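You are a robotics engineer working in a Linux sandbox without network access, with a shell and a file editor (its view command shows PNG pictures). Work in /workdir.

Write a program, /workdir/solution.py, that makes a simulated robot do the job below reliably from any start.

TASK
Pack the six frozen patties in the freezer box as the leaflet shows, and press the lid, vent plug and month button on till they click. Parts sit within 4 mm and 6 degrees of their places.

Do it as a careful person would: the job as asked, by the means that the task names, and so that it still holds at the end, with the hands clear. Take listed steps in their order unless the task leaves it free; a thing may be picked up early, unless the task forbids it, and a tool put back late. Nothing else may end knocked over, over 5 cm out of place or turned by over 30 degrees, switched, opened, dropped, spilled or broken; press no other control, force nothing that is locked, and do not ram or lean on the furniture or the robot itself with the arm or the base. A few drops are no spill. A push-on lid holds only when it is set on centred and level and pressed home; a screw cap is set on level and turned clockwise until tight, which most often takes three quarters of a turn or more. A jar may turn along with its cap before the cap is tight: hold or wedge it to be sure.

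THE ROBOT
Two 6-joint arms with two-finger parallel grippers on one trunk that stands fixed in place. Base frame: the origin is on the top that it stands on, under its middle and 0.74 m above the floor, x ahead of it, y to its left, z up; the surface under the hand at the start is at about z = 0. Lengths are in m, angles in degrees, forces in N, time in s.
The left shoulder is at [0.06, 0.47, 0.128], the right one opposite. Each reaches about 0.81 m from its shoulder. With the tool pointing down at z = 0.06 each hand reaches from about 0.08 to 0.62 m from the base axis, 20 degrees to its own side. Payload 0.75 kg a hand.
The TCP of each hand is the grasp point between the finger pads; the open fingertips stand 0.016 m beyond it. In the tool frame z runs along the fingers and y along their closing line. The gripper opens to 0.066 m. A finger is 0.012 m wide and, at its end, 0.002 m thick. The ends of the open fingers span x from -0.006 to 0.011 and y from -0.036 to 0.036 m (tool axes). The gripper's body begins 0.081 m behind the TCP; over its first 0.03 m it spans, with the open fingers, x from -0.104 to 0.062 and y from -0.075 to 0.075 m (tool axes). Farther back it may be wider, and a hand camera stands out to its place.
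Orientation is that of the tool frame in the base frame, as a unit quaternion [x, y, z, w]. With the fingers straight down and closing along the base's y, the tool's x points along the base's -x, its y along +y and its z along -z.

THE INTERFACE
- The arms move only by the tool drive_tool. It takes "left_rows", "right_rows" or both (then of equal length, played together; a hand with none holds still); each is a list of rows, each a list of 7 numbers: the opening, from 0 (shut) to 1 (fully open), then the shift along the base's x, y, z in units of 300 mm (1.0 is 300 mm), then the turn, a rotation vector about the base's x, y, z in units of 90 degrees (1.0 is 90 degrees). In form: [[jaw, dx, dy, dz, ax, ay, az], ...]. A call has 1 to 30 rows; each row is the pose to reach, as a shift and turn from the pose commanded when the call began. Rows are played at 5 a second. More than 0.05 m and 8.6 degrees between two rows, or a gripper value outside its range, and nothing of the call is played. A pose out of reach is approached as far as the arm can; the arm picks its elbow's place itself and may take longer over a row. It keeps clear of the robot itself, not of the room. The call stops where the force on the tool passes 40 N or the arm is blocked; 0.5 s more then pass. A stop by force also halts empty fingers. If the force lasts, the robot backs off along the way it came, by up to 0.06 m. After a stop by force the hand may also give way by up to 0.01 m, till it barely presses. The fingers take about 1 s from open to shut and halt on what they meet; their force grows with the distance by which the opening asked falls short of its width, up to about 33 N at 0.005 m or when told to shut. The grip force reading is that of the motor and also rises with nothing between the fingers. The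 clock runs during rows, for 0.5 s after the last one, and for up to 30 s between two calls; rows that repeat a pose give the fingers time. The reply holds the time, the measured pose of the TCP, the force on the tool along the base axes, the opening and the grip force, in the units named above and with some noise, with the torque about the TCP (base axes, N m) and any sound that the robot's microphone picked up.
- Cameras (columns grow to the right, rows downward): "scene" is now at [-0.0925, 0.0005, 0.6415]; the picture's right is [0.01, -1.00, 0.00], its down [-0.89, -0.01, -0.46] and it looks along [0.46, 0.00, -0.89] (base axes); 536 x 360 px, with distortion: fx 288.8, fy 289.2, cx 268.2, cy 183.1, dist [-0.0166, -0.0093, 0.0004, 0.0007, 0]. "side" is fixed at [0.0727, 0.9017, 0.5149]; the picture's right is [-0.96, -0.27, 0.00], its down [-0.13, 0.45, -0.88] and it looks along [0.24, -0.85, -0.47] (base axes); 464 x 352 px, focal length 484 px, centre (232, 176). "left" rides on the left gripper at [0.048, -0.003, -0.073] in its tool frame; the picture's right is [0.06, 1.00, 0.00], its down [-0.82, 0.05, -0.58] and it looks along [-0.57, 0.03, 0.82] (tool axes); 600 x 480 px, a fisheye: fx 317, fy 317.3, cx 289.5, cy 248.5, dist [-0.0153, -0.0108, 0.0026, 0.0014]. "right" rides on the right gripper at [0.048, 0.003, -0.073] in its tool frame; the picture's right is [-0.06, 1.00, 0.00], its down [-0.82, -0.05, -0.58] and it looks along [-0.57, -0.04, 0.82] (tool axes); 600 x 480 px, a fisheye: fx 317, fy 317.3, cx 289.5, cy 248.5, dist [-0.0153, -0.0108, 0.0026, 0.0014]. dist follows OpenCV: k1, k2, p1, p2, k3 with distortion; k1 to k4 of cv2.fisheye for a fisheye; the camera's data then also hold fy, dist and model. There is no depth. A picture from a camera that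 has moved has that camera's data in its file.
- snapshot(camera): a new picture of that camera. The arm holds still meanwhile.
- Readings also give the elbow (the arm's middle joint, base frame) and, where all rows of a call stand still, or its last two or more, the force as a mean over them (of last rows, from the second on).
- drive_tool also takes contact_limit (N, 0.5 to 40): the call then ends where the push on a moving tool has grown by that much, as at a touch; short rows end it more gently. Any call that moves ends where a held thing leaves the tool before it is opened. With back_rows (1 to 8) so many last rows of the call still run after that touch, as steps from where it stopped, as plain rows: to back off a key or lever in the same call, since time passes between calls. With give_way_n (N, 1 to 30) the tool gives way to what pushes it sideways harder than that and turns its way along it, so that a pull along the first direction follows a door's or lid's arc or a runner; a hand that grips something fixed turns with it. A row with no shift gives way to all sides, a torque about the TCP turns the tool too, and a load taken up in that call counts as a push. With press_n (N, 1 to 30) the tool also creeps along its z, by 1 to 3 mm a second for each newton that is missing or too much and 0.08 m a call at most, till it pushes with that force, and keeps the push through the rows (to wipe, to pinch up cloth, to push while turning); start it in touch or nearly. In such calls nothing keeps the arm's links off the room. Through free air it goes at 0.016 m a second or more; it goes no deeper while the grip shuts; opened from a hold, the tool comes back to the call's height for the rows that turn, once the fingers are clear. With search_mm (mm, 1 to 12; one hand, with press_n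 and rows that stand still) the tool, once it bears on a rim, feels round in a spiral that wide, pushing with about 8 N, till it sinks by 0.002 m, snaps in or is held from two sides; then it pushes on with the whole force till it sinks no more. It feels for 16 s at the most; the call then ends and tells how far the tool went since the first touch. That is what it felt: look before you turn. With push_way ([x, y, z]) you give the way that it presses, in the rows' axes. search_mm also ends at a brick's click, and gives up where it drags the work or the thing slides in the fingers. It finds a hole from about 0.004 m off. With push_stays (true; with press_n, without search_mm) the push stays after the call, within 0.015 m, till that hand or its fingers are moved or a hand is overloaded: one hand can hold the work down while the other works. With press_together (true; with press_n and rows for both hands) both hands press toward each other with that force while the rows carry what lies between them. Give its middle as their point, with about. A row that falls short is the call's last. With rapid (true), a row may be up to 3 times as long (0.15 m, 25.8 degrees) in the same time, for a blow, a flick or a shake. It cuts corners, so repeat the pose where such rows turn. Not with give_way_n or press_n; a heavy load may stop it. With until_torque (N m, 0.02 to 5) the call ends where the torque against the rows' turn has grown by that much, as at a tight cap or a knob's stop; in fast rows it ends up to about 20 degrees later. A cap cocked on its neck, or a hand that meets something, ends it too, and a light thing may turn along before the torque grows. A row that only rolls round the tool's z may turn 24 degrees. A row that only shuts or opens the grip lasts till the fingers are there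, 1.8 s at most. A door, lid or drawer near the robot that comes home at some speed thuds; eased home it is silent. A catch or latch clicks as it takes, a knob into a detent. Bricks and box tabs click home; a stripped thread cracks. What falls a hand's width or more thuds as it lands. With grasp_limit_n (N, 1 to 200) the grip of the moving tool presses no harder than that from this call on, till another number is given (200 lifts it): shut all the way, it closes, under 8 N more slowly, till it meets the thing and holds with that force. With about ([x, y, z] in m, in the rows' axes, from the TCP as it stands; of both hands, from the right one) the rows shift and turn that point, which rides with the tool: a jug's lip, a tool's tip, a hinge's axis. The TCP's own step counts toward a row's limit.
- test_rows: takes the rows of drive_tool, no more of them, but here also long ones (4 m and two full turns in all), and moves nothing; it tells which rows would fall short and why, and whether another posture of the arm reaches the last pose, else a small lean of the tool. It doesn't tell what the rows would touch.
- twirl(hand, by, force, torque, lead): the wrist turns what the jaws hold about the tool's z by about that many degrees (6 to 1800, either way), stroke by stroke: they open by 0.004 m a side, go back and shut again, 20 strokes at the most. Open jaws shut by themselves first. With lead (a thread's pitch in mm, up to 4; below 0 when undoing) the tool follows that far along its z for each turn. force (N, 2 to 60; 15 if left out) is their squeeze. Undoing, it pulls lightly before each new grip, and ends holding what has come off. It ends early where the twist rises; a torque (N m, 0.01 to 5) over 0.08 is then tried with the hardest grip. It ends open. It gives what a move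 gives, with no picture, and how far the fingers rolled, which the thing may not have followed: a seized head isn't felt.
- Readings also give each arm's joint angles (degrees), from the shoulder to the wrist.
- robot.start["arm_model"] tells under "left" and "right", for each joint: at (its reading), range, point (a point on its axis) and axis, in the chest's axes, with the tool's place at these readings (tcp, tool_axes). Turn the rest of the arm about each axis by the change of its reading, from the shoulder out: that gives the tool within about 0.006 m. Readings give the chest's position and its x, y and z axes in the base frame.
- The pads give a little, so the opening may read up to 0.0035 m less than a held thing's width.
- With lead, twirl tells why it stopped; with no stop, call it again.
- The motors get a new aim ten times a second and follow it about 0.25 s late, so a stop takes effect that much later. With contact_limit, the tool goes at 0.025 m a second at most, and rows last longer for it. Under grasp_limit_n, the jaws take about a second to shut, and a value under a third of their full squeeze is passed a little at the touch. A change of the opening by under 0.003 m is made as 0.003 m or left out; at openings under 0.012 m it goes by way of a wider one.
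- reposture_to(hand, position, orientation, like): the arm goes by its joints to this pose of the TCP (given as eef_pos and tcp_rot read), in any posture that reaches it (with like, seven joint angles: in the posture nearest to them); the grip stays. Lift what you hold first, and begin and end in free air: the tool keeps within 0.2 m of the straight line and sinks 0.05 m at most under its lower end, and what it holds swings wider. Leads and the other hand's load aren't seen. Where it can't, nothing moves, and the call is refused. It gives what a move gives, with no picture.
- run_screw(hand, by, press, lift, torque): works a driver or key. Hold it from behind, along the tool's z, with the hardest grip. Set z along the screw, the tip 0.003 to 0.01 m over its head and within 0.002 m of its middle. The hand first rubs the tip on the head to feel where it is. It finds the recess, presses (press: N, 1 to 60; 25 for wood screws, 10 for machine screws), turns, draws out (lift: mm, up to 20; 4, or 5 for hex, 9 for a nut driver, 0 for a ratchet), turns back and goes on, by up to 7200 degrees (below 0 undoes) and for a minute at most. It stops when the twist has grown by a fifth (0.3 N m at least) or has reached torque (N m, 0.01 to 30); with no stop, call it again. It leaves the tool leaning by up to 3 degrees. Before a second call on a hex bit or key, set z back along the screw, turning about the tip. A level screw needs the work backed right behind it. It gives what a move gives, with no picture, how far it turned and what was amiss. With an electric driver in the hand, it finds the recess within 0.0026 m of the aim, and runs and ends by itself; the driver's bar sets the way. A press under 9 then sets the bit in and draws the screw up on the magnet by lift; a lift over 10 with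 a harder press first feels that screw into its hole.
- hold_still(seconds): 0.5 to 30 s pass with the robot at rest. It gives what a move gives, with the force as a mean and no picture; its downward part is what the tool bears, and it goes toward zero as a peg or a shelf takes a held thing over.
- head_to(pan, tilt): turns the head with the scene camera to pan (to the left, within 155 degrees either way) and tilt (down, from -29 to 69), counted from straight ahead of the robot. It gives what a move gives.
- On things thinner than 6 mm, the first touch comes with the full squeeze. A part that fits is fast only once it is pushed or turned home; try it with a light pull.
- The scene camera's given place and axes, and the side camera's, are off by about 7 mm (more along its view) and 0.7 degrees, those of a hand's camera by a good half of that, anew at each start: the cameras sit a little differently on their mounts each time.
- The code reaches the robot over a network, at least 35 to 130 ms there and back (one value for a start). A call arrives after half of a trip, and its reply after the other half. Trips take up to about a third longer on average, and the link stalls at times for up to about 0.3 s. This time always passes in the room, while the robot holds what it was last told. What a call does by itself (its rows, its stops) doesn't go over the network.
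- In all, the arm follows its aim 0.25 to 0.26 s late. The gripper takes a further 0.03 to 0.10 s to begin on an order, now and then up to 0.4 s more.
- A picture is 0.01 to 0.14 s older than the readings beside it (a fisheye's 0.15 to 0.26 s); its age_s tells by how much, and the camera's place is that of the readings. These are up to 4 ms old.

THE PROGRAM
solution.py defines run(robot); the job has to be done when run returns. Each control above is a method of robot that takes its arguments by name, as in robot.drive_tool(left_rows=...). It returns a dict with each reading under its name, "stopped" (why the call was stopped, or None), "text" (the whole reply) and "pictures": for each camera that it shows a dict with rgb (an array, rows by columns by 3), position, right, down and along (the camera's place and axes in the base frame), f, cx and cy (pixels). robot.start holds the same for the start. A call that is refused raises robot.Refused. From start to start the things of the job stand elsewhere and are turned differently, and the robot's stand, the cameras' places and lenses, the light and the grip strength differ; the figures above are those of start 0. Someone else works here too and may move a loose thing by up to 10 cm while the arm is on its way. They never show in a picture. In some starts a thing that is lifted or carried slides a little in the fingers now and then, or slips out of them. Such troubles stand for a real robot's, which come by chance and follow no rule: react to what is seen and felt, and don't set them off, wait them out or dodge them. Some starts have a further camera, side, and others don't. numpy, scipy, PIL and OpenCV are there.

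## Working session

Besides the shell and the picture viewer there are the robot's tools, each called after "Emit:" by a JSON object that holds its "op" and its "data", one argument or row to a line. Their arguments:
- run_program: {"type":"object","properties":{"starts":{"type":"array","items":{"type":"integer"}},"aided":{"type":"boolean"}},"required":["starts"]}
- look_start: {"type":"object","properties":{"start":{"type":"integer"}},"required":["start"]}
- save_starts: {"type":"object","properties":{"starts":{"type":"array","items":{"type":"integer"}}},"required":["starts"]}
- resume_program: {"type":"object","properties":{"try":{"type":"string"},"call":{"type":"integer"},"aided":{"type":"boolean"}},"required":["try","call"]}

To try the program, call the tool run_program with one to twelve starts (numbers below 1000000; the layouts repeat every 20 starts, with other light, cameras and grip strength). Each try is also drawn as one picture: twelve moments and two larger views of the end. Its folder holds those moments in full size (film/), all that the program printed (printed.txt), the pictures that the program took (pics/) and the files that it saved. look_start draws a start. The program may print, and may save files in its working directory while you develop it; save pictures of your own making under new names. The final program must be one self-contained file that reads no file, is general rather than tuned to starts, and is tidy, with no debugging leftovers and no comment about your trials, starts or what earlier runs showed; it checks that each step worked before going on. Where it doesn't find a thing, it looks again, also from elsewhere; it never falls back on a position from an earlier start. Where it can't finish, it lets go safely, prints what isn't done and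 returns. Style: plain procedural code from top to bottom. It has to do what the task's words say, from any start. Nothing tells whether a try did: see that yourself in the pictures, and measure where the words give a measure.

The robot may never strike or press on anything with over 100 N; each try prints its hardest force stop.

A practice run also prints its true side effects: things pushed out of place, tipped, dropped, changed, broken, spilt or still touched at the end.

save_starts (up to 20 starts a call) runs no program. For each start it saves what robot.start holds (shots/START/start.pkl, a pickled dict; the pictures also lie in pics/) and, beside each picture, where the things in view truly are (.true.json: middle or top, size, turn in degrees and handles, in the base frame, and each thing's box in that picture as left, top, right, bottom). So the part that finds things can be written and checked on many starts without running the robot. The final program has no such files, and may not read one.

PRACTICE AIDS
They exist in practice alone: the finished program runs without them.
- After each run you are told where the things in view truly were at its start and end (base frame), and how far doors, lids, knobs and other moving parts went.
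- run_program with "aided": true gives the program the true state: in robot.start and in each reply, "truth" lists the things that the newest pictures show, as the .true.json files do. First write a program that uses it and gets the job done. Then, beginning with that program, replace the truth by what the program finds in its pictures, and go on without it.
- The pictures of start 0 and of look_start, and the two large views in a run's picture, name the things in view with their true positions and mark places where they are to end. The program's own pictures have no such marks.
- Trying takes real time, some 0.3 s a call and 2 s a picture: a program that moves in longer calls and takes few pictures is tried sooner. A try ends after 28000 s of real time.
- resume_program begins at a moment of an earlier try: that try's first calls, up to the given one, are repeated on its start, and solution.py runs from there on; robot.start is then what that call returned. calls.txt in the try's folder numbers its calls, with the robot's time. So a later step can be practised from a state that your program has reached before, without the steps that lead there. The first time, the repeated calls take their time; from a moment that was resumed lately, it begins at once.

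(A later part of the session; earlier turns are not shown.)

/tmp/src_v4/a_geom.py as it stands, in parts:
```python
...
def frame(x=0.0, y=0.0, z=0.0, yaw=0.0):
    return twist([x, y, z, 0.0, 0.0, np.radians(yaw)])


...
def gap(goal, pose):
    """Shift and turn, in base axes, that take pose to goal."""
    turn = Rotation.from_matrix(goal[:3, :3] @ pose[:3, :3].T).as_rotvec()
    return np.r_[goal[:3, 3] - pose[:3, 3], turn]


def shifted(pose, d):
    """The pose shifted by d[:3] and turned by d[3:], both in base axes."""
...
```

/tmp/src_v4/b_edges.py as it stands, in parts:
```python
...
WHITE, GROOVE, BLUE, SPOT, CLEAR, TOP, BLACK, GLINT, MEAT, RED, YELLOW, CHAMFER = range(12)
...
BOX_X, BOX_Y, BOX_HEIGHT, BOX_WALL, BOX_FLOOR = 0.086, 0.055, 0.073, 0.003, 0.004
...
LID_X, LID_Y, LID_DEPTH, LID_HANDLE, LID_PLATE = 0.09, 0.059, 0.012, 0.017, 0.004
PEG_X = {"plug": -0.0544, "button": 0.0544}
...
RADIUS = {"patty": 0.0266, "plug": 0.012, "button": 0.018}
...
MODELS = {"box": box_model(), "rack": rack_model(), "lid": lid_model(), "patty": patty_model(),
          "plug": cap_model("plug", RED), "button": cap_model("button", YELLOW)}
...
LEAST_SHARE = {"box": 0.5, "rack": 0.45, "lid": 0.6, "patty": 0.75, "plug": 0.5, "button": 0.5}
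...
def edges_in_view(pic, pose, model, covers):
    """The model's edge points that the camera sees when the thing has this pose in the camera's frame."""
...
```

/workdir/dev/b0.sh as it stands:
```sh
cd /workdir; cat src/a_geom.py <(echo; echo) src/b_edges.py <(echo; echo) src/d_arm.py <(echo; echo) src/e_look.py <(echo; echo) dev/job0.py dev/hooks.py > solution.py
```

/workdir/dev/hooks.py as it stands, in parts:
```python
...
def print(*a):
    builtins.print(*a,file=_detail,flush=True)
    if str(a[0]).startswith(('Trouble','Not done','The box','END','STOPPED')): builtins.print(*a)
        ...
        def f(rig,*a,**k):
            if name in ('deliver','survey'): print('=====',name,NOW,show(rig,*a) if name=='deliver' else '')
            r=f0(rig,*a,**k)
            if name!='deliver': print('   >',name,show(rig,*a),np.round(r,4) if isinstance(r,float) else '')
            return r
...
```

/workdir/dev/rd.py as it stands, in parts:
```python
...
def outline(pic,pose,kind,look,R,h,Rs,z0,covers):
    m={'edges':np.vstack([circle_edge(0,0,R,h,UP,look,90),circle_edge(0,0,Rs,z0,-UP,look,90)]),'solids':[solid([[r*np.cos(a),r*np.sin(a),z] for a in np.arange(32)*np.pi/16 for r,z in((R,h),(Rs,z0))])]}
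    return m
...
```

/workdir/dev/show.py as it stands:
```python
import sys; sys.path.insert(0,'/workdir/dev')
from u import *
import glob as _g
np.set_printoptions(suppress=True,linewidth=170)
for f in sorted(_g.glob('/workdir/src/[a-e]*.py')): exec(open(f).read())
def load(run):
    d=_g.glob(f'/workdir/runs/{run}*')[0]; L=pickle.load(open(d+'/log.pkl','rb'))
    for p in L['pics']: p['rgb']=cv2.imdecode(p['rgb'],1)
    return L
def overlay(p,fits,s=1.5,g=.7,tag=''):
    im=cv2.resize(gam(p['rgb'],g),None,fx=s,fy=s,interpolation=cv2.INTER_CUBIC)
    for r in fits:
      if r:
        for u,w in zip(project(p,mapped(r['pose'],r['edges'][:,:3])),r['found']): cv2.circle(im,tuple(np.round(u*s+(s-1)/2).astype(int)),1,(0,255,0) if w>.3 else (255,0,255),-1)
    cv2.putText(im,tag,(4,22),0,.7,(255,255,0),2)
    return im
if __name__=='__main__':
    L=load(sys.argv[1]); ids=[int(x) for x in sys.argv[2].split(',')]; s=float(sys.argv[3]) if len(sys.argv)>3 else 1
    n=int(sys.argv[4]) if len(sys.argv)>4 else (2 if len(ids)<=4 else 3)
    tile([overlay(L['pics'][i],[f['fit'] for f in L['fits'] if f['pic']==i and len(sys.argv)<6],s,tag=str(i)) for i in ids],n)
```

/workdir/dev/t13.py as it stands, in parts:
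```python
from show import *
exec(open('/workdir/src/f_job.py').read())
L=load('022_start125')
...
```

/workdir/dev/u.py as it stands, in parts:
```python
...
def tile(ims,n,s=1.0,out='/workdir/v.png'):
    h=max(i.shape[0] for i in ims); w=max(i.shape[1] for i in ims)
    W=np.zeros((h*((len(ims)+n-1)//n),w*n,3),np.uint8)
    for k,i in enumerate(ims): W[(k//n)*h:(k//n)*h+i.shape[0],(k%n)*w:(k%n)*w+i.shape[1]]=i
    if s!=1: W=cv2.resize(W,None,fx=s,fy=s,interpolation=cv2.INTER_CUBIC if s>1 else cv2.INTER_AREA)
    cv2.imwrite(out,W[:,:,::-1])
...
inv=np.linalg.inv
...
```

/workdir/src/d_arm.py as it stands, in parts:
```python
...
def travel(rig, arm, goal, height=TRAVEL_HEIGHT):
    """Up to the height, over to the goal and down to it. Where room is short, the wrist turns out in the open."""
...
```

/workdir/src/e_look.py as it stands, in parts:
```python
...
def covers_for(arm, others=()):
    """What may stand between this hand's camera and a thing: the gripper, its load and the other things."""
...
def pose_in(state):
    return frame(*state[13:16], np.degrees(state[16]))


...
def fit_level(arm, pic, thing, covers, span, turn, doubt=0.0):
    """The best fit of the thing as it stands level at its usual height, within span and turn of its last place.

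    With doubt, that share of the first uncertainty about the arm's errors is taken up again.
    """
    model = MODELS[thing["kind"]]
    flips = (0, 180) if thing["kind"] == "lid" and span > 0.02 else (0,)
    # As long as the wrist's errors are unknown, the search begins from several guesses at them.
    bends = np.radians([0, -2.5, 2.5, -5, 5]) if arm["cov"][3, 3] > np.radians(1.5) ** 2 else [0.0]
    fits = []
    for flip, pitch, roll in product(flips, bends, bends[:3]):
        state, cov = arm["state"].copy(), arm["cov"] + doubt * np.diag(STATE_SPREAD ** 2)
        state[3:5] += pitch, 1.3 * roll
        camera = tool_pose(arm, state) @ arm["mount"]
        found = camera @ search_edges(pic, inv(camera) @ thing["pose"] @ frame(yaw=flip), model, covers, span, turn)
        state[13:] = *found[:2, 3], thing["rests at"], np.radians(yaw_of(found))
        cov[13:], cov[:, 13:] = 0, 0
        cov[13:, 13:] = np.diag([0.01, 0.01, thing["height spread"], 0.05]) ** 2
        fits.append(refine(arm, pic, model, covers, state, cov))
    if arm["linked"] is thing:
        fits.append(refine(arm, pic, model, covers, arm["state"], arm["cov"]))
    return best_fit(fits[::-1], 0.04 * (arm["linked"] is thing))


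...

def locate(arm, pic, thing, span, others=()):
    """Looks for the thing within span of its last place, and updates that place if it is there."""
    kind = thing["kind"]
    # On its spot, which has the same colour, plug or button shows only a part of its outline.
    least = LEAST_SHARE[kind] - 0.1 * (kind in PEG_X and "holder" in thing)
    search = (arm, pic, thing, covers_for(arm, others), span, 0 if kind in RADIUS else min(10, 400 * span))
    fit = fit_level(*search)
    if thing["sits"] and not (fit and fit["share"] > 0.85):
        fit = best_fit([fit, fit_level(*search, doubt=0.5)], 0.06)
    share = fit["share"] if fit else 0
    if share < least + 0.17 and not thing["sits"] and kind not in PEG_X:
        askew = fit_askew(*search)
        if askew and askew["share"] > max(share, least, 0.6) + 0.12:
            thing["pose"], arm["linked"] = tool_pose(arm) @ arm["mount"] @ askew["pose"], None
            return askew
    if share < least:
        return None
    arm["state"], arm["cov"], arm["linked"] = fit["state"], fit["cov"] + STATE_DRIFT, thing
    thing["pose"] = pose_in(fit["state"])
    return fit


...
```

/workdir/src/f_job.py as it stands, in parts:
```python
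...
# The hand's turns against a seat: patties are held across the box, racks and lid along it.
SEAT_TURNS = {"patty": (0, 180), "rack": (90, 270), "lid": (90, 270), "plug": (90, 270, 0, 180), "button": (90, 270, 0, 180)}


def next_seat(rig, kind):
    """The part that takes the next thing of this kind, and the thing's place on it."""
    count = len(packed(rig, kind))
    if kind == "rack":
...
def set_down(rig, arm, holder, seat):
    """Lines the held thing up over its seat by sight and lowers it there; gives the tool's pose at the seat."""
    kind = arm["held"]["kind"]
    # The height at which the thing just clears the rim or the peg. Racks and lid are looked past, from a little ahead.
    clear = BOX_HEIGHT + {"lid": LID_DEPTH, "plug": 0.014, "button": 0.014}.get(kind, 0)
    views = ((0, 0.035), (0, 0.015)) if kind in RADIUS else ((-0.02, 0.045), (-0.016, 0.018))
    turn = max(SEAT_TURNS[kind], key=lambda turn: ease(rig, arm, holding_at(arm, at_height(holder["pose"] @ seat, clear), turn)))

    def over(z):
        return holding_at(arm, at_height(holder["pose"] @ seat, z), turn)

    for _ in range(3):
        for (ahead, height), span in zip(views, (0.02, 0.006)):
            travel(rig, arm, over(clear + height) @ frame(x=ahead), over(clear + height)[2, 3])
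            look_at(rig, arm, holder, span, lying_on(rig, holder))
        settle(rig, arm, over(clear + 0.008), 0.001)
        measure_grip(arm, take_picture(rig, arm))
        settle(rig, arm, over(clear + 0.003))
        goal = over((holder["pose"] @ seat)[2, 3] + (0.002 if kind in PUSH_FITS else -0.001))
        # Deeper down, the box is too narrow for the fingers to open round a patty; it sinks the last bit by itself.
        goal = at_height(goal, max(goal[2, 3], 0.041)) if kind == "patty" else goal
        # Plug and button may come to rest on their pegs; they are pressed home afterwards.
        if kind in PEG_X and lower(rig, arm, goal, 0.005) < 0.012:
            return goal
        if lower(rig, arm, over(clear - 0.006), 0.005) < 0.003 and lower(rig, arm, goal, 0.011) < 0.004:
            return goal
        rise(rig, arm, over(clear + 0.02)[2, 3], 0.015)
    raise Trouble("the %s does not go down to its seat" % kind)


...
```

```bash
cd /workdir && grep -n -B6 -A6 "NOT FOUND" runs/022_start123/detail.txt runs/022_start124/detail.txt runs/022_start127/detail.txt | cut -c1-190 | sed 's/runs.022_start//' | head -90; cd dev; python3 show.py 022_start127 84,85,86,93 0.9 2
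```

```text
123/detail.txt-173-  [75] lid 1.00 n185 at [ 437.  -213.2   13.2] -87.9 moved [17.  -8.2 -0.8  2.1] true [0.432, -0.204] z0.004 y-90.0 t0
123/detail.txt-174-  [76] lid 1.00 n131 at [ 437.  -213.    13.3] -87.8 moved [-0.   0.2  0.1  0. ] true [0.432, -0.204] z0.004 y-90.0 t0
123/detail.txt-175-   > lower z 0.0333 miss [ 0.2  0.4 -1.2  0.1 -0.  -0.1] F [-0.7 -2.1  2.6] 0.0012
123/detail.txt-176-   > grasp lid right yaw 2 wrist -33 lean 0 room 0.078 opening 0.0156 
123/detail.txt-177-  [77] held lid 1.00 n89 at [-8.7 -0.2 20.8] change [-0.7 -0.2  0.2 -0.2  0.1 -0.1]
123/detail.txt-178-  [78] held lid 1.00 n89 at [-8.9 -0.3 20.9] change [-0.2 -0.1  0.1 -0.1  0.   0. ]
123/detail.txt:179:  [78] box NOT FOUND true [0.188, 0.051] z0.0 y0.0 t0
123/detail.txt-180-  [79] held lid 1.00 n89 at [-8.8 -0.4 20.8] change [ 0.  -0.  -0.  -0.1  0.  -0. ]
123/detail.txt:181:  [79] box NOT FOUND true [0.188, 0.051] z0.0 y0.0 t0
123/detail.txt-182-Trouble: the box is not where it was
123/detail.txt-183-   > lower z 0.0339 miss [-0.4  0.2  0.1 -0.2  0.1  0.2] F [ 0.1 -0.9  7.4] -0.0001
123/detail.txt-184-   > release opening 0.0277 
123/detail.txt-185-===== survey [938.2, 512] 
123/detail.txt-186-  [80] scene
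123/detail.txt-187-  [81] box 0.85 n249 at [187.3  49.8  72.9] 0.2 moved [-5.8 -7.5 -0.1 -0.5] true [0.188, 0.051] z0.0 y0.0 t0
--
124/detail.txt-197-   > lower z 0.0364 miss [-0.5  0.1  1.3  0.1 -0.  -0. ] F [1.3 0.4 4.1] -0.0013
124/detail.txt-198-   > grasp lid right yaw 1 wrist -28 lean 0 room 0.067 opening 0.0155 
124/detail.txt-199-  [84] held lid 1.00 n100 at [-8.3  0.  17.7] change [-0.3  0.  -0.1 -0.6 -0.2 -0. ]
124/detail.txt-200-  [85] held lid 1.00 n103 at [-8.5  0.  21.1] change [-0.1 -0.   3.3  0.1  3.7  0.3]
124/detail.txt-201-  [85] box 0.57 n90 at [191.6  19.8  72.9] 0.7 moved [-0.2 -0.7 -0.1 -0.1] true [0.2, 0.016] z0.0 y180.0 t0
124/detail.txt-202-  [86] held lid 1.00 n103 at [-8.5  0.  21.1] change [-0.1 -0.   0.1  0.   0.  -0. ]
124/detail.txt:203:  [86] box NOT FOUND true [0.2, 0.016] z0.0 y180.0 t0
124/detail.txt-204-  [87] held lid 1.00 n103 at [-8.4  0.  21.1] change [ 0.1  0.  -0.1 -0.  -0.  -0. ]
124/detail.txt:205:  [87] box NOT FOUND true [0.2, 0.016] z0.0 y180.0 t0
124/detail.txt-206-Trouble: the box is not where it was
124/detail.txt-207-   > lower z 0.0342 miss [-0.2 -0.2 -2.6 -0.1  0.2  0.2] F [-4.4 -1.7 14.1] 0.0026
124/detail.txt-208-   > release opening 0.0276 
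124/detail.txt-209-===== survey [1072.9, 604] 
124/detail.txt-210-  [88] scene
124/detail.txt-211-  [89] box 0.85 n217 at [207.8  20.6  73. ] -0.0 moved [ 5.3 11.6  0.   0.1] true [0.2, 0.016] z0.0 y180.0 t0
124/detail.txt-212-   > survey leaflet [0.56  0.117] lid[ 480 -243] plug[163 332] button[ 110 -175] 
124/detail.txt-213-  [90] box 0.84 n213 at [191.7  20.3  73. ] 0.8 moved [-16.1  -0.4  -0.    0.9] true [0.2, 0.016] z0.0 y180.0 t0
124/detail.txt-214-===== deliver [1107.9, 615] ('lid', [0.48, -0.243])
124/detail.txt-215-  [91] lid 1.00 n187 at [ 480.9 -238.8   16.3] -89.6 moved [0.9 3.7 2.3 0.4] true [0.48, -0.251] z0.004 y-90.0 t0
124/detail.txt:216:  [92] lid NOT FOUND true [0.412, -0.235] z0.004 y-89.0 t0
124/detail.txt:217:  [93] lid NOT FOUND true [0.412, -0.235] z0.004 y-89.0 t0
124/detail.txt-218-Trouble: the lid is not where it was
124/detail.txt-219-===== survey [1126.0, 625] 
124/detail.txt-220-  [94] scene
124/detail.txt-221-  [95] box 0.85 n216 at [207.6  20.5  73. ] -0.1 moved [ 5.1 11.4  0.   0.1] true [0.2, 0.016] z0.0 y180.0 t0
124/detail.txt-222-   > survey leaflet [0.56  0.116] lid[ 410 -228] plug[163 332] button[ 110 -178] 
124/detail.txt-223-  [96] box 0.82 n213 at [191.6  20.3  72.9] 0.8 moved [-16.   -0.2  -0.1   0.8] true [0.2, 0.016] z0.0 y180.0 t0
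--
127/detail.txt-68-  [29] rack 0.76 n163 at [222.6  -3.    3.9] 179.9 moved [ 0.2 -0.3  0.   0.1] true [0.243, 0.001] z0.004 y-179.0 t0
127/detail.txt-69-  [29] patty 1.00 n60 at [266.8  -2.6   8. ] 179.9 moved [0.6 0.4 0.2 0. ] true [0.286, 0.002] z0.008 y158.0 t0
127/detail.txt-70-   > check_seat off patty [0.6 0.4 0.2] 
127/detail.txt-71-  [30] box 0.90 n217 at [221.5  -1.5  73. ] -0.2 moved [-1.1  1.4  0.1 -0.1] true [0.241, 0.002] z0.0 y-179.0 t0
127/detail.txt-72-===== deliver [404.2, 212] ('rack', [0.453, 0.362])
127/detail.txt-73-  [31] rack 0.82 n230 at [469.  348.6   3.8] -91.4 moved [ 16.5 -13.9   1.8  -1.4] true [0.482, 0.358] z0.004 y-90.0 t0
127/detail.txt:74:  [32] rack NOT FOUND true [0.383, 0.362] z0.004 y-90.0 t0
127/detail.txt:75:  [33] rack NOT FOUND true [0.383, 0.362] z0.004 y-90.0 t0
127/detail.txt-76-Trouble: the rack is not where it was
127/detail.txt-77-===== survey [422.8, 222] 
127/detail.txt-78-  [34] scene
127/detail.txt-79-  [35] box 1.00 n214 at [222.9   6.4  73.4] -0.3 moved [-31.5   8.3   0.4  -1.7] true [0.241, 0.002] z0.0 y-179.0 t0
127/detail.txt-80-   > survey leaflet [0.528 0.011] lid[ 448 -345] rack[353 362] rack[ 313 -353] patty[455 222] patty[ 258 -215] patty[ 358 -215] patty[ 458 -213] plug[105 262]
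127/detail.txt-81-  [36] box 0.88 n208 at [221.5  -1.8  73. ] -0.3 moved [-1.4 -8.1 -0.4 -0. ] true [0.241, 0.002] z0.0 y-179.0 t0
--
127/detail.txt-188-  [82] lid 1.00 n177 at [ 472.7 -342.7   15.3] -89.2 moved [25.2  2.3  1.3  0.8] true [0.48, -0.351] z0.004 y-90.0 t0
127/detail.txt-189-  [83] lid 1.00 n132 at [ 473.1 -342.8   15.7] -89.1 moved [ 0.4 -0.1  0.4  0.1] true [0.48, -0.351] z0.004 y-90.0 t0
127/detail.txt-190-   > lower z 0.0357 miss [-0.4 -0.8  1.6 -0.  -0.4  0. ] F [-4.1 -1.5  2. ] -0.0016
127/detail.txt-191-   > grasp lid right yaw 1 wrist -17 lean -0 room 0.065 opening 0.0156 
127/detail.txt-192-  [84] held lid 1.00 n93 at [-6.5 -0.4 18.1] change [ 1.5 -0.4 -0.4 -0.6  0.1  0. ]
127/detail.txt-193-  [85] held lid 1.00 n92 at [-6.6 -0.4 18.1] change [-0.1 -0.1  0.  -0.  -0.   0. ]
127/detail.txt:194:  [85] box NOT FOUND true [0.241, 0.002] z0.0 y-179.0 t0
127/detail.txt-195-  [86] held lid 1.00 n93 at [-6.6 -0.5 18.1] change [ 0.  -0.1 -0.  -0.  -0.  -0. ]
127/detail.txt:196:  [86] box NOT FOUND true [0.241, 0.002] z0.0 y-179.0 t0
127/detail.txt-197-Trouble: the box is not where it was
127/detail.txt-198-   > lower z 0.0341 miss [-0.1  0.2 -1.  -0.2  0.4 -0. ] F [0.7 1.  2.8] 0.001
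127/detail.txt-199-   > release opening 0.0276 
127/detail.txt-200-===== survey [1018.2, 553] 
127/detail.txt-201-  [87] scene
127/detail.txt-202-  [88] box 0.86 n211 at [225.1   3.1  72.9] 2.2 moved [-26.7   6.   -0.1   0.7] true [0.241, 0.002] z0.0 y-179.0 t0
--
127/detail.txt-206-  [90] lid 1.00 n187 at [ 471.3 -342.9   15.4] -89.0 moved [18.8  4.6  1.4  1. ] true [0.478, -0.351] z0.004 y-90.0 t0
127/detail.txt-207-  [91] lid 1.00 n128 at [ 471.6 -343.1   15.7] -89.0 moved [ 0.3 -0.2  0.2  0. ] true [0.478, -0.351] z0.004 y-90.0 t0
127/detail.txt-208-   > lower z 0.0357 miss [ 1.  -0.2  0.8  0.  -0.2 -0. ] F [-1.2 -0.9  2.9] -0.0008
127/detail.txt-209-   > grasp lid right yaw 1 wrist -16 lean 0 room 0.065 opening 0.0156 
127/detail.txt-210-  [92] held lid 1.00 n88 at [-8.8 -0.3 17.3] change [-0.8 -0.3 -0.4 -0.5 -0.3 -0. ]
127/detail.txt-211-  [93] held lid 1.00 n88 at [-8.9 -0.5 17.3] change [-0.1 -0.2 -0.  -0.1  0.   0. ]
127/detail.txt:212:  [93] box NOT FOUND true [0.241, 0.002] z0.0 y-179.0 t0
127/detail.txt-213-  [94] held lid 1.00 n88 at [-8.9 -0.5 17.3] change [ 0.  -0.1 -0.  -0.  -0.  -0. ]
127/detail.txt:214:  [94] box NOT FOUND true [0.241, 0.002] z0.0 y-179.0 t0
127/detail.txt-215-Trouble: the box is not where it was
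127/detail.txt-216-   > lower z 0.0333 miss [-1.   0.2 -0.2 -0.2  0.2 -0.1] F [-0.8 -0.8  5.6] 0.0002
127/detail.txt-217-   > release opening 0.0276 
127/detail.txt-218-===== survey [1110.2, 598] 
127/detail.txt-219-  [95] scene
127/detail.txt-220-  [96] box 0.85 n211 at [225.3   3.3  72.9] 2.1 moved [-27.    6.1  -0.1   0.6] true [0.241, 0.002] z0.0 y-179.0 t0
```

View /workdir/dev/v.png

```text
The path /workdir/dev/v.png does not exist. Please provide a valid path.
```

```bash
cd /workdir/dev; cat u.py; sed -n 220,260p ../runs/022_start127/detail.txt | cut -c1-170; grep -c "box NOT FOUND" ../runs/*/detail.txt | grep -v ":0"
```

```text
import pickle,cv2,numpy as np,glob,os,json
from scipy.spatial.transform import Rotation as Rot
def L(run,n): return pickle.load(open(f'/workdir/runs/{run}/{n}.pkl','rb'))
def pic(r): return list(r['pictures'].values())[0]
def gam(im,g=0.6): return (255*(im/255.)**g).astype(np.uint8)
def tile(ims,n,s=1.0,out='/workdir/v.png'):
    h=max(i.shape[0] for i in ims); w=max(i.shape[1] for i in ims)
    W=np.zeros((h*((len(ims)+n-1)//n),w*n,3),np.uint8)
    for k,i in enumerate(ims): W[(k//n)*h:(k//n)*h+i.shape[0],(k%n)*w:(k%n)*w+i.shape[1]]=i
    if s!=1: W=cv2.resize(W,None,fx=s,fy=s,interpolation=cv2.INTER_CUBIC if s>1 else cv2.INTER_AREA)
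    cv2.imwrite(out,W[:,:,::-1])
def camT(p):
    R=np.array([p['right'],p['down'],p['along']]).T
    U,_,V=np.linalg.svd(R); T=np.eye(4); T[:3,:3]=U@V; T[:3,3]=p['position']; return T
def toolT(r,h):
    T=np.eye(4); T[:3,:3]=Rot.from_quat(r[h+'_tcp_rot']).as_matrix(); T[:3,3]=r[h+'_eef_pos']; return T
def app(T,P): return np.asarray(P)@T[:3,:3].T+T[:3,3]
inv=np.linalg.inv
def proj(p,P):
    x,y,z=P[...,0],P[...,1],P[...,2]
    k=p.get('dist',[0]*5)
    if p.get('model')=='fisheye':
        r=np.hypot(x,y)+1e-12; t=np.arctan2(r,z); t2=t*t
        d=t*(1+t2*(k[0]+t2*(k[1]+t2*(k[2]+t2*k[3]))))/r
        a,b=x*d,y*d
    else:
        a,b=x/z,y/z; r2=a*a+b*b; g=1+r2*(k[0]+r2*(k[1]+r2*k[4]))
        a,b=a*g+2*k[2]*a*b+k[3]*(r2+2*a*a),b*g+k[2]*(r2+2*b*b)+2*k[3]*a*b
    return np.stack([p['f']*a+p['cx'],p.get('fy',p['f'])*b+p['cy']],-1)
def rect(p,Tco,o,ax,ay,nx,ny,res):
    g=np.array(o)+np.arange(nx)[None,:,None]*res*np.array(ax)+np.arange(ny)[:,None,None]*res*np.array(ay)
    uv=proj(p,app(Tco,g)).astype(np.float32)
    return cv2.remap(p['rgb'],uv[...,0],uv[...,1],cv2.INTER_CUBIC)
def grid(im,step,col=(0,255,0)):
    im=im.copy()
    im[::step,::2]=col; im[::2,::step]=col
    return im
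def unproj(p,uv):
    uv=np.asarray(uv,float); a=(uv[...,0]-p['cx'])/p['f']; b=(uv[...,1]-p['cy'])/p.get('fy',p['f']); k=p.get('dist',[0]*5)
    if p.get('model')=='fisheye':
        d=np.hypot(a,b)+1e-12; t=d.copy()
        for _ in range(6): t2=t*t; t=d/(1+t2*(k[0]+t2*(k[1]+t2*(k[2]+t2*k[3]))))
        return np.stack([a/d*np.sin(t),b/d*np.sin(t),np.cos(t)],-1)
    v=np.stack([a,b,np.ones_like(a)],-1)
    for _ in range(6):
        e=uv-proj(p,v); v[...,0]+=e[...,0]/p['f']; v[...,1]+=e[...,1]/p['f']
    return v/np.linalg.norm(v,axis=-1,keepdims=True)
def samp(im,uv): return cv2.remap(im,uv[...,0].astype(np.float32),uv[...,1].astype(np.float32),cv2.INTER_LINEAR,borderMode=cv2.BORDER_REPLICATE)
  [96] box 0.85 n211 at [225.3   3.3  72.9] 2.1 moved [-27.    6.1  -0.1   0.6] true [0.241, 0.002] z0.0 y-179.0 t0
   > survey leaflet [0.533 0.009] lid[ 453 -348] plug[110 262] button[  40 -218] 
  [97] box 0.88 n216 at [225.3   3.1  72.9] 2.3 moved [ 0.1 -0.1 -0.   0.1] true [0.241, 0.002] z0.0 y-179.0 t0
===== deliver [1130.5, 606] ('lid', [0.453, -0.348])
  [98] lid 1.00 n179 at [ 472.8 -343.4   15.4] -88.8 moved [20.3  4.1  1.4  1.2] true [0.48, -0.352] z0.004 y-90.0 t0
  [99] lid 1.00 n128 at [ 473.  -343.5   15.7] -88.8 moved [ 0.2 -0.1  0.2  0. ] true [0.48, -0.352] z0.004 y-90.0 t0
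   > lower z 0.0357 miss [ 0.3 -0.7 -0.6 -0.   0.3  0.2] F [ 0.4 -0.2  5.2] 0.0006
   > grasp lid right yaw 1 wrist -17 lean -0 room 0.063 opening 0.0152 
  [100] held lid 1.00 n88 at [-9.2 -0.3 19.4] change [-1.2 -0.3 -0.2 -0.4  0.2 -0.1]
  [101] held lid 1.00 n88 at [-9.3 -0.5 19.3] change [-0.1 -0.2 -0.  -0.1 -0.   0. ]
  [101] box 0.56 n84 at [225.9   2.8  72.9] 2.3 moved [ 0.6 -0.3  0.  -0. ] true [0.241, 0.002] z0.0 y-179.0 t0
  [102] held lid 1.00 n88 at [-9.3 -0.6 19.3] change [ 0.  -0.1 -0.  -0.   0.  -0. ]
  [102] box 0.61 n80 at [225.9   2.9  72.9] 2.3 moved [-0.   0.1 -0.   0. ] true [0.241, 0.002] z0.0 y-179.0 t0
  [103] held lid 1.00 n88 at [-9.3 -0.6 19.3] change [ 0.  -0.  -0.  -0.  -0.1 -0. ]
   > lower z 0.0983 miss [ 0.   0.7 -1.2 -0.1 -0.3  0.1] F [-2.9 -7.1 -1.4] 0.0012
   > lower z 0.0982 miss [ 0.   0.7 -1.2 -0.1 -0.3  0.1] F [-2.9 -7.1 -1.4] 0.0012
SOUND [1201.9, 649] heard: snap
   > press -1 2 4 10 10 11 15 16 17 15 17 18 19 23 27 -2 
   > release opening 0.0276 
  [104] lid 1.00 n175 at [220.9  -2.1  77.1] -0.0 moved [-5.  -5.   0.2 -2.3] true [0.241, 0.001] z0.065 y1.0 t0
===== deliver [1229.2, 661] ('plug', [0.11, 0.262])
  [105] plug 0.68 n137 at [118.4 259.7   0.7] 0.0 moved [ 8.4 -2.8 -1.3  0. ] true [0.133, 0.262] z0.0 y-73.0 t0
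  [106] plug 0.76 n137 at [118.3 259.3  -0. ] -0.0 moved [-0.2 -0.4 -0.7 -0. ] true [0.133, 0.262] z0.0 y-73.0 t0
   > lower z 0.0205 miss [-1.2  0.   1.4  0.1  0.2  0. ] F [-0.7 -1.1  4.2] -0.0014
   > grasp plug left yaw -70 wrist 4 lean -0 room 0.104 opening 0.0232 
  [107] held plug 0.85 n109 at [ 2.1  0.1 18.3] change [-0.7  0.1  0.2  0.  -0.1  0. ]
  [108] held plug 0.77 n109 at [ 2.4 -0.  17.6] change [ 0.3 -0.1 -0.7  0.   0.  -0. ]
  [108] lid 1.00 n131 at [221.5  -3.1  77.3] -0.1 moved [ 0.7 -1.1  0.2 -0.1] true [0.241, 0.001] z0.065 y1.0 t0
  [109] held plug 0.79 n109 at [ 2.4 -0.1 17.6] change [-0. -0.  0.  0. -0.  0.]
  [109] lid 1.00 n125 at [221.5  -3.2  77.4] -0.1 moved [ 0.  -0.1  0.1  0. ] true [0.241, 0.001] z0.065 y1.0 t0
  [110] held plug 0.77 n110 at [ 2.5 -0.1 17.5] change [ 0.1 -0.  -0.1  0.   0.2 -0. ]
   > lower z 0.0985 miss [-0.3  0.4 -2.7  0.3  0.   0. ] F [-2.   5.6  6.4] 0.0027
   > lower z 0.0969 miss [ 0.   1.2 -2.5  0.6  0.1  0. ] F [ 0.9 -3.  12. ] 0.0025
   > release opening 0.0348 
  [111] lid 1.00 n168 at [221.5  -3.4  77.2] 0.0 moved [ 0.  -0.2 -0.2  0.1] true [0.241, 0.001] z0.065 y1.0 t0
  [111] plug 0.62 n137 at [167.5  -6.7  77.6] 0.0 moved [ 0.4 -3.3  0.4 -0. ] true [0.187, -0.001] z0.079 y-92.0 t8
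   > check_seat off plug [ 0.4 -3.3  0.4] 
   > lower z 0.1107 miss [-1.  -0.3 -2.4  0.1  0.1 -0.1] F [ 1.3 -3.   9.8] 0.0024
SOUND [1315.1, 713] heard: snap
   > press 5 10 14 13 10 16 19 18 17 18 21 21 24 6 
  [112] lid 1.00 n157 at [225.1   1.   77. ] 2.9 moved [ 3.6  4.4 -0.2  2.9] true [0.24, 0.0] z0.065 y2.0 t0
../runs/022_start123/detail.txt:2
../runs/022_start124/detail.txt:2
../runs/022_start127/detail.txt:4
../runs/022_start130/detail.txt:2
```

```bash
cd /workdir/dev; python3 - <<'EOF'
from show import *
ims=[]
for run,ids in (('022_start127',[82,85,101]),('022_start123',[74,78]),('022_start124',[86])):
    L=load(run)
    for i in ids:
        pic=L['pics'][i]; F=[f for f in L['fits'] if f['pic']==i and f['what']=='box']
        if not F: 
            i-=1; pic=L['pics'][i]; F=[f for f in L['fits'] if f['pic']==i and f['what']=='box']
        if not F: continue
        arm,thing,span,others,k=pickle.loads(F[0]['before'])
        r=fit_level(arm,pic,thing,covers_for(arm,others),span,min(10,400*span))
        ims.append(overlay(pic,[r],1.1,tag='%s %d %.2f'%(run[-3:],i,r['share'])))
tile(ims,3)
EOF
```

```text
(no output)
```

View /workdir/v.png

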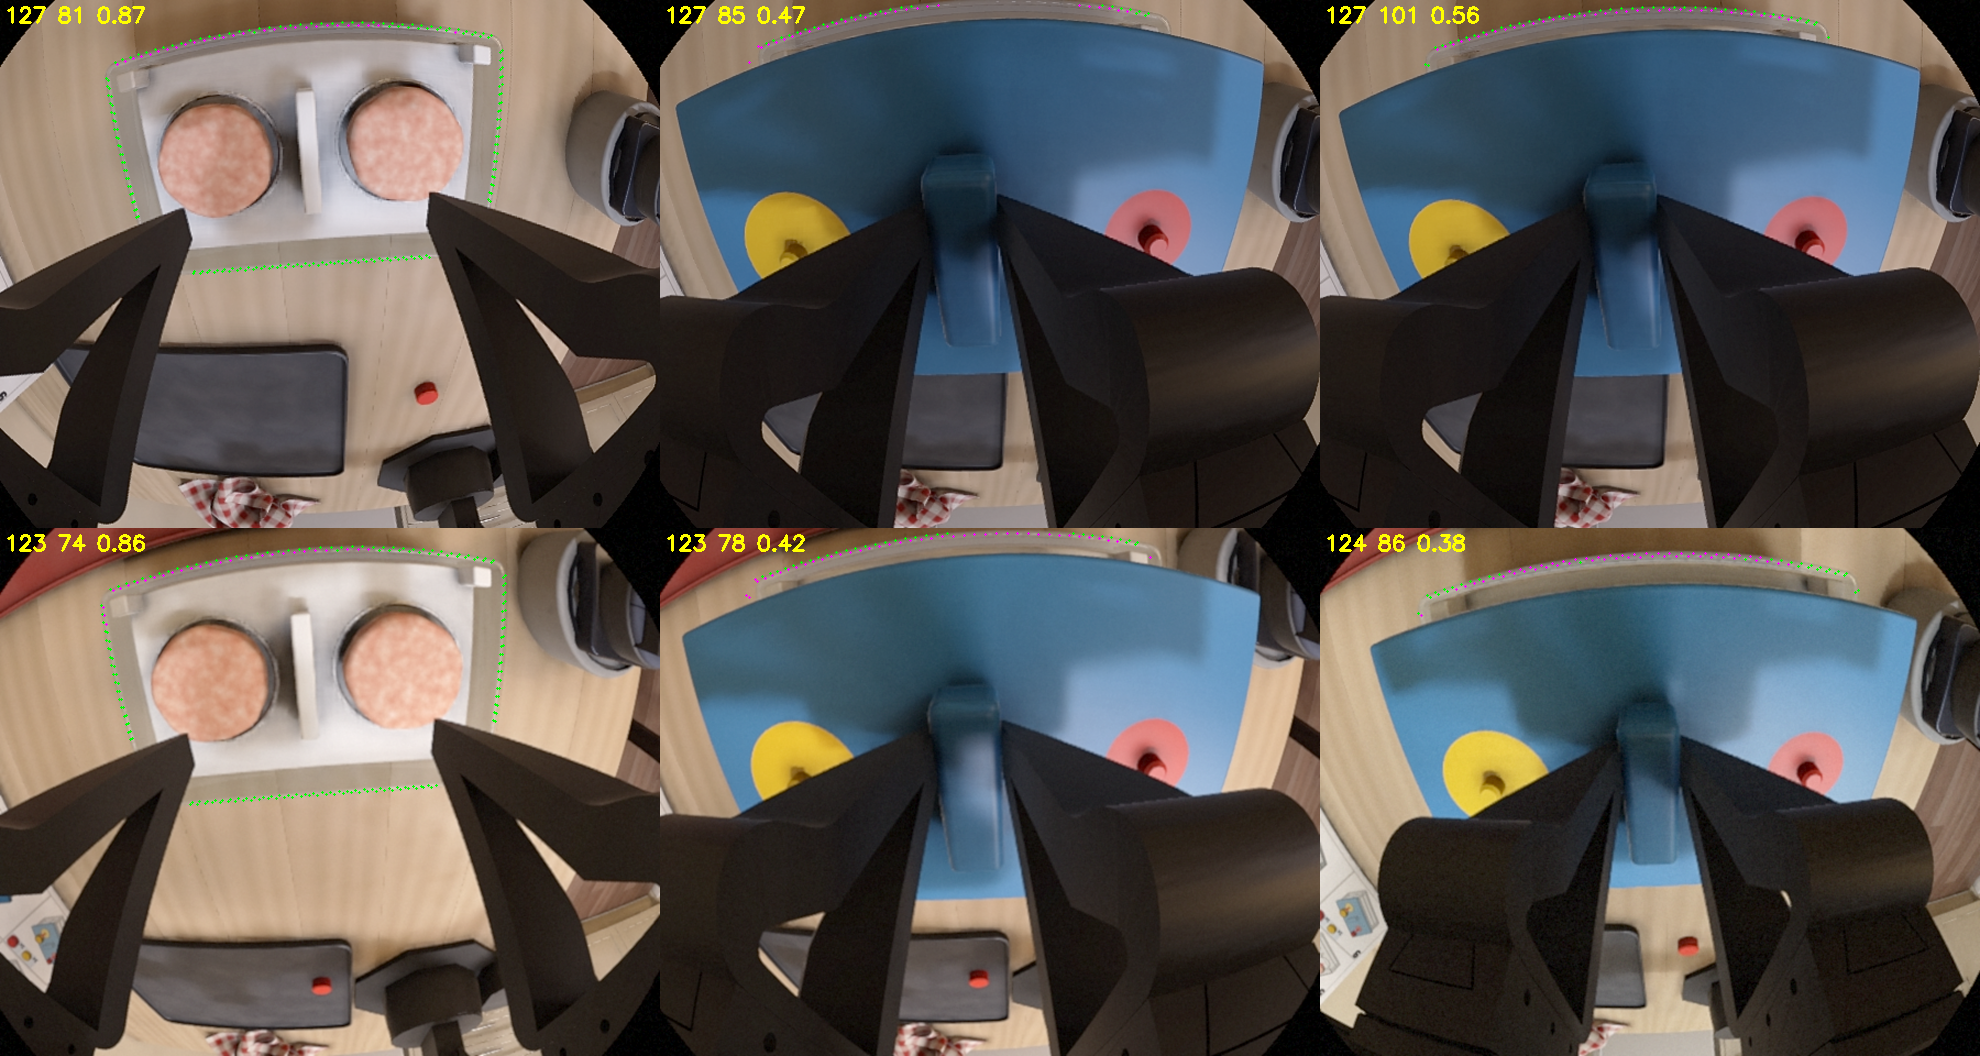

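```bash
cd /workdir/dev; cat > t17.py <<'EOF'
from show import *
import glob,time,copy
for pre in sys.argv[1:]:
  for d in sorted(glob.glob('/workdir/runs/%s*'%pre)):
    L=load(d.split('/')[-1]); out=[]
    for f in L['fits']:
        if f['what']!='box': continue
        arm,thing,span,others,k=pickle.loads(f['before'])
        if not arm['held'] or arm['held']['kind']!='lid': continue
        pic=L['pics'][f['pic']]
        r=fit_level(arm,pic,thing,covers_for(arm,others),span,min(10,400*span))
        lk=r['edges'][:,9]; ok=r['found']>.3
        out.append('%d:%.2f C%.2f G%.2f n%d d%s'%(f['pic'],r['share'],ok[lk==CLEAR].mean(),ok[lk==GLINT].mean(),r['count'],np.round(gap(pose_in(r['state']),thing['pose'])[:2]*1e3,1)))
    print(d[-12:],*out,sep=' | ')
EOF
python3 t17.py 022 021 020 019 018 013
```

```text
Traceback (most recent call last):
  File "/workdir/dev/t17.py", line 12, in <module>
    lk=r['edges'][:,9]; ok=r['found']>.3
       ~^^^^^^^^^
TypeError: 'NoneType' object is not subscriptable
```

```bash
cd /workdir/dev; sed -i "s/^        lk=r\['edges'\]/        if not r: out.append('%d:none'%f['pic']); continue\n        lk=r['edges']/" t17.py; python3 t17.py 022 021 020 019 018 013 2>&1 | grep -v Warn
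```

```text
022_start123 | 78:0.42 C0.91 G0.05 n73 d[6.7 0.7] | 79:none | 86:0.56 C1.00 G0.17 n55 d[0.7 1. ] | 87:0.55 C1.00 G0.14 n53 d[-0.2 -0.3]
022_start124 | 85:0.57 C1.00 G0.11 n90 d[-0.2 -0.7] | 86:0.38 C0.47 G0.29 n85 d[-0.  0.] | 87:none | 105:0.57 C1.00 G0.11 n90 d[ 0.4 -1. ] | 106:0.67 C0.57 G0.79 n86 d[-0.1  0.2]
022_start125 | 98:0.51 C0.93 G0.07 n89 d[ 0.5 -0.9] | 99:0.54 C0.98 G0.07 n82 d[-0.2  0.1]
022_start126 | 83:0.56 C1.00 G0.10 n87 d[ 0.1 -0.5] | 84:0.56 C1.00 G0.10 n84 d[ 0.2 -0.1]
022_start127 | 85:0.47 C0.92 G0.07 n53 d[5.9 0.7] | 86:none | 93:0.41 C0.90 G0.05 n73 d[7.1 0.6] | 94:none | 101:0.56 C1.00 G0.10 n84 d[ 0.6 -0.3] | 102:0.61 C1.00 G0.23 n80 d[-0.   0.1]
022_start128 | 79:0.63 C1.00 G0.25 n89 d[0.5 0.2] | 80:0.65 C1.00 G0.29 n85 d[-0.  -0.2]
022_start129 | 80:0.58 C1.00 G0.16 n89 d[ 0.2 -0.9] | 81:0.59 C1.00 G0.17 n85 d[-0.1 -0.1]
022_start130 | 80:none | 81:none | 88:0.63 C1.00 G0.30 n52 d[1.1 0. ] | 89:0.74 C1.00 G0.53 n65 d[-0.  -0.2]
022_start131 | 79:0.56 C1.00 G0.11 n89 d[ 0.  -0.8] | 80:0.55 C1.00 G0.10 n85 d[ 0. -0.]
022_start132 | 87:0.57 C1.00 G0.11 n91 d[ 0.5 -0.4] | 88:0.56 C1.00 G0.10 n87 d[-0.  -0.1]
021_start120 | 114:0.60 C1.00 G0.20 n93 d[ 1.4 -3. ] | 115:0.55 C1.00 G0.10 n85 d[-0.  0.]
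021_start121
021_start122
Traceback (most recent call last):
  File "/workdir/dev/t17.py", line 5, in <module>
    L=load(d.split('/')[-1]); out=[]
  File "/workdir/dev/show.py", line 7, in load
    d=_g.glob(f'/workdir/runs/{run}*')[0]; L=pickle.load(open(d+'/log.pkl','rb'))
                                                         ~~~~^^^^^^^^^^^^^^^^^^^
FileNotFoundError: [Errno 2] No such file or directory: '/workdir/runs/020_start115/log.pkl'
```

```bash
cd /workdir/dev; cat > t18.py <<'EOF'
from show import *
import glob
for pre in sys.argv[1:]:
  for d in sorted(glob.glob('/workdir/runs/%s*'%pre)):
    L=load(d.split('/')[-1]); out=[]; first=None
    for f in L['fits']:
        if f['what']!='box': continue
        arm,thing,span,others,k=pickle.loads(f['before'])
        if not arm['held']: continue
        if arm['held']['kind']=='rack': out.append('%.2f/%d'%(f['fit']['share'],f['fit']['count']) if f['fit'] else 'NONE')
        elif first is None: first=(arm,thing,L['pics'][f['pic']])
    print(d[-12:],'rack:',*out)
    if first:
        arm,thing,pic=first
        print('   f %.0f cy %.0f mount'%(pic['f'],pic['cy']),np.round(arm['mount'][:3,3]*1e3,1),'pitch %.1f'%np.degrees(np.arcsin(arm['mount'][0,2])),'grip',np.round(arm['grip'][:3,3]*1e3,1))
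        for dx in (0,-0.003):
          a=dict(arm); a['grip']=shifted(arm['grip'],[dx,0,0])
          row=[]
          for h in (0.045,0.018):
            for ahead in (-0.02,-0.017,-0.014,-0.011,-0.008):
                pose=inv(a['mount'])@frame(x=-ahead)@a['grip']@frame(z=-h-0.012)
                e=edges_in_view(pic,pose,MODELS['box'],covers_for(a)); e=e[e[:,9]==CLEAR]
                row.append('%2d+%d'%((abs(abs(e[:,1])-BOX_Y)<1e-4).sum(),(abs(abs(e[:,1])-BOX_Y)>1e-4).sum()))
            row.append('|')
          print('     ',dx,*row)
EOF
python3 t18.py 022 021_start120 2>&1 | grep -v Warn
```

```text
022_start123 rack: 0.99/105 0.98/97 0.99/105 1.00/96 0.98/55 0.86/57
   f 317 cy 248 mount [ 41.1   5.  -67.1] pitch -35.0 grip [-8.9 -0.3 20.9]
      0 29+2 41+0 41+0  0+0  0+0 | 18+4 25+2 41+0 41+0  0+0 |
      -0.003 41+2 41+2 41+0 41+0  0+0 | 25+4 41+2 41+0 41+0  0+0 |
022_start124 rack: 1.00/102 0.99/97 1.00/101 0.98/97 0.95/105 0.89/97
   f 317 cy 248 mount [ 49.6   0.  -76.9] pitch -34.9 grip [-8.5  0.  21.1]
      0 41+6 41+4 41+2 41+2 41+36 | 41+6 41+4 41+2 41+2 41+36 |
      -0.003 41+6 41+4 41+4 41+38 41+36 | 41+6 41+4 41+2 41+38 41+36 |
022_start125 rack: 1.00/99 1.00/97 0.99/103 1.00/97 0.81/101 0.82/94
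   f 317 cy 248 mount [ 44.5   6.3 -72.1] pitch -35.0 grip [-9.  -0.4 18. ]
      0 41+2 41+2 41+0 41+0  0+0 | 29+4 41+2 41+2 41+0 41+0 |
      -0.003 41+4 41+2 41+0 41+0  0+0 | 41+4 41+2 41+2 41+0 41+0 |
022_start126 rack: 1.00/103 0.99/97 1.00/101 1.00/93 0.91/89 0.94/94
   f 317 cy 248 mount [ 43.7   1.  -71.7] pitch -35.1 grip [-8.8 -0.2 18.9]
      0 41+2 41+2 41+0 41+0  0+0 | 25+4 41+2 41+0 41+0  0+0 |
      -0.003 41+4 41+2 41+0 41+0  0+0 | 41+4 41+2 41+2 41+0 41+0 |
022_start127 rack: 1.00/83 1.00/95 1.00/102 1.00/97 1.00/65 0.95/75
   f 317 cy 248 mount [ 41.9   5.7 -67.3] pitch -35.0 grip [-6.6 -0.4 18.1]
      0 23+2 41+0 41+0  0+0  0+0 | 14+2 20+2 29+0 41+0  0+0 |
      -0.003 41+2 41+0 41+0  0+0  0+0 | 20+4 29+2 41+0 41+0  0+0 |
022_start128 rack: 1.00/79 1.00/93 1.00/101 1.00/96 1.00/103 0.99/97
   f 317 cy 248 mount [ 54.1   3.7 -80.1] pitch -35.0 grip [-7.5  0.  19. ]
      0 41+6 41+4 41+2 41+0 41+0 | 41+6 41+4 41+2 41+0 41+0 |
      -0.003 41+6 41+4 41+4 41+2 41+36 | 41+6 41+4 41+2 41+2 41+36 |
022_start129 rack: 1.00/97 1.00/93 1.00/100 1.00/95 0.98/102 0.99/97
   f 317 cy 248 mount [ 48.5   2.3 -73.8] pitch -35.0 grip [-6.6 -0.4 19.9]
      0 41+4 41+2 41+0 41+0  0+0 | 41+4 41+2 41+2 41+0 41+0 |
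      -0.003 41+4 41+4 41+2 41+0 41+0 | 41+4 41+4 41+2 41+0 41+0 |
022_start130 rack: 1.00/101 1.00/97 1.00/102 1.00/97 0.92/52 0.96/57
   f 317 cy 248 mount [ 39.    0.4 -70.5] pitch -34.9 grip [-9.7  0.1 18.1]
      0 28+2 41+0 41+0  0+0  0+0 | 17+2 23+2 40+0 41+0  0+0 |
      -0.003 41+2 41+0 41+0  0+0  0+0 | 23+4 40+2 41+0 41+0  0+0 |
022_start131 rack: 1.00/97 1.00/93 1.00/97 1.00/97 0.96/101 0.95/95
   f 317 cy 248 mount [ 46.2   4.1 -80. ] pitch -35.0 grip [-8.4 -0.3 18.6]
      0 41+4 41+2 41+0 41+0  0+0 | 41+4 41+2 41+2 41+0 41+0 |
      -0.003 41+4 41+2 41+2 41+0 41+0 | 41+4 41+4 41+2 41+0 41+0 |
022_start132 rack: 0.90/101 0.94/94 0.99/100 0.99/97 0.98/101 0.97/97
   f 317 cy 248 mount [ 51.1  -1.1 -82.4] pitch -35.0 grip [-8.6 -0.  19.3]
      0 41+6 41+4 41+2 41+0 41+0 | 41+6 41+4 41+2 41+0 41+0 |
      -0.003 41+6 41+4 41+2 41+2 41+36 | 41+6 41+4 41+2 41+0 41+36 |
021_start120 rack: 1.00/102 1.00/97 1.00/87 1.00/87 1.00/103 0.97/100
   f 317 cy 248 mount [ 52.    2.8 -78.4] pitch -35.0 grip [-6.6  0.  19.1]
      0 41+4 41+2 41+2 41+0 41+0 | 41+4 41+4 41+2 41+0 41+0 |
      -0.003 41+6 41+4 41+2 41+0 41+0 | 41+6 41+4 41+2 41+0 41+0 |
```

```bash
cd /workdir && python3 - <<'EOF'
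def sub(path, old, new):
    s=open(path).read(); assert s.count(old)==1,(path,old,s.count(old)); open(path,'w').write(s.replace(old,new))
J='src/f_job.py'; A='src/d_arm.py'; E='src/e_look.py'
sub(E,'''    model = MODELS[thing["kind"]]
    flips = (0, 180) if thing["kind"] == "lid" and span > 0.02 else (0,)
''','''    model, spread = MODELS[thing["kind"]], 0.01 if span else 0.002
    flips = (0, 180) if thing["kind"] == "lid" and span > 0.02 else (0,)
''')
sub(E,'np.diag([0.01, 0.01, thing["height spread"], 0.05]) ** 2','np.diag([spread, spread, thing["height spread"], 5 * spread]) ** 2')
sub(E,'''def locate(arm, pic, thing, span, others=()):
    """Looks for the thing within span of its last place, and updates that place if it is there."""
    kind = thing["kind"]
    # On its spot, which has the same colour, plug or button shows only a part of its outline.
    least = LEAST_SHARE[kind] - 0.1 * (kind in PEG_X and "holder" in thing)
''','''def least_share(arm, thing):
    """The share of its edges that a thing must show to count as found."""
    if thing["kind"] in PEG_X and "holder" in thing:
        return 0.4  # plug and button lie on spots of their own colour
    if arm["held"] and arm["held"]["kind"] == "lid":
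        return 0.3  # past the lid, the box shows as one faint line
    return LEAST_SHARE[thing["kind"]]


def locate(arm, pic, thing, span, others=()):
    """Looks for the thing within span of its last place, and updates that place if it is there."""
    kind, least = thing["kind"], least_share(arm, thing)
''')
sub(E,'''    if thing["sits"] and not (fit and fit["share"] > 0.85):
''','''    # Where a thing that surely stands level fits poorly, the arm's errors may have been misjudged.
    if thing["sits"] and not arm["held"] and not (fit and fit["share"] > 0.85):
''')
sub(J,'''    # The height at which the thing just clears the rim or the peg. Racks and lid are looked past, from a little ahead.
    clear = BOX_HEIGHT + {"lid": LID_DEPTH, "plug": 0.014, "button": 0.014}.get(kind, 0)
    views = ((0, 0.035), (0, 0.015)) if kind in RADIUS else ((-0.02, 0.045), (-0.016, 0.018))
''','''    # The height at which the thing just clears the rim or the peg.
    clear = BOX_HEIGHT + {"lid": LID_DEPTH, "plug": 0.014, "button": 0.014}.get(kind, 0)
''')
sub(J,'''        for (ahead, height), span in zip(views, (0.02, 0.006)):
            travel(rig, arm, over(clear + height) @ frame(x=ahead), over(clear + height)[2, 3])
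''','''        for ahead, height, span in SEAT_VIEWS.get(kind, ((0, 0.035, 0.02), (0, 0.015, 0.006))):
            view = over(clear + height) @ frame(x=-ahead * arm["mount"][0, 3])
            travel(rig, arm, view, view[2, 3])
''')
sub(J,'''"button": (90, 270, 0, 180)}

''','''"button": (90, 270, 0, 180)}
# Racks and lid are looked past, from a little ahead: how far, as a share of the camera's offset on the hand; how high;
# and how widely the box is sought. The lid leaves too little of it in view for a search.
SEAT_VIEWS = {"rack": ((0.4, 0.045, 0.02), (0.32, 0.018, 0.006)), "lid": ((0.4, 0.045, 0), (0.32, 0.018, 0))}

''')
EOF
cd dev; sed -i 's/covers_for(arm,others),span,min(10,400\*span))/covers_for(arm,others),0,0)/' t17.py; python3 t17.py 022 021_start120 2>&1 | grep -v Warn; cd ..; bash dev/b.sh
```

```text
022_start123 | 78:0.51 C1.00 G0.12 n74 d[0.4 0.4] | 79:none | 86:0.55 C1.00 G0.14 n55 d[0.4 0.6] | 87:0.55 C1.00 G0.14 n53 d[-0.2 -0.3]
022_start124 | 85:0.57 C1.00 G0.11 n90 d[-0.2 -0.4] | 86:0.38 C0.47 G0.29 n85 d[-0.  0.] | 87:none | 105:0.57 C1.00 G0.11 n90 d[ 0.1 -0.6] | 106:0.67 C0.57 G0.79 n86 d[-0.1  0.2]
022_start125 | 98:0.49 C0.91 G0.07 n89 d[ 0.1 -0.5] | 99:0.54 C0.98 G0.07 n82 d[-0.2  0.1]
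022_start126 | 83:0.56 C1.00 G0.10 n87 d[-0.  -0.3] | 84:0.56 C1.00 G0.10 n84 d[ 0.2 -0.1]
022_start127 | 85:0.57 C1.00 G0.18 n53 d[0.2 0.3] | 86:none | 93:0.48 C1.00 G0.10 n73 d[0.2 0.2] | 94:none | 101:0.57 C1.00 G0.12 n84 d[ 0.2 -0.2] | 102:0.61 C1.00 G0.23 n80 d[-0.   0.1]
022_start128 | 79:0.63 C1.00 G0.25 n89 d[0.2 0.1] | 80:0.65 C1.00 G0.29 n85 d[-0.  -0.2]
022_start129 | 80:0.58 C1.00 G0.16 n89 d[-0.  -0.6] | 81:0.59 C1.00 G0.17 n85 d[-0.1 -0.1]
022_start130 | 80:0.67 C1.00 G0.38 n60 d[ 0.  -0.2] | 81:none | 88:0.63 C1.00 G0.30 n52 d[0.4 0.1] | 89:0.74 C1.00 G0.53 n65 d[-0.  -0.2]
022_start131 | 79:0.56 C1.00 G0.11 n89 d[-0.1 -0.4] | 80:0.55 C1.00 G0.10 n85 d[ 0. -0.]
022_start132 | 87:0.58 C1.00 G0.14 n90 d[ 0.1 -0.2] | 88:0.56 C1.00 G0.10 n87 d[-0.  -0.1]
021_start120 | 114:0.60 C1.00 G0.20 n93 d[ 0.3 -1.8] | 115:0.55 C1.00 G0.10 n85 d[-0.  0.]
```

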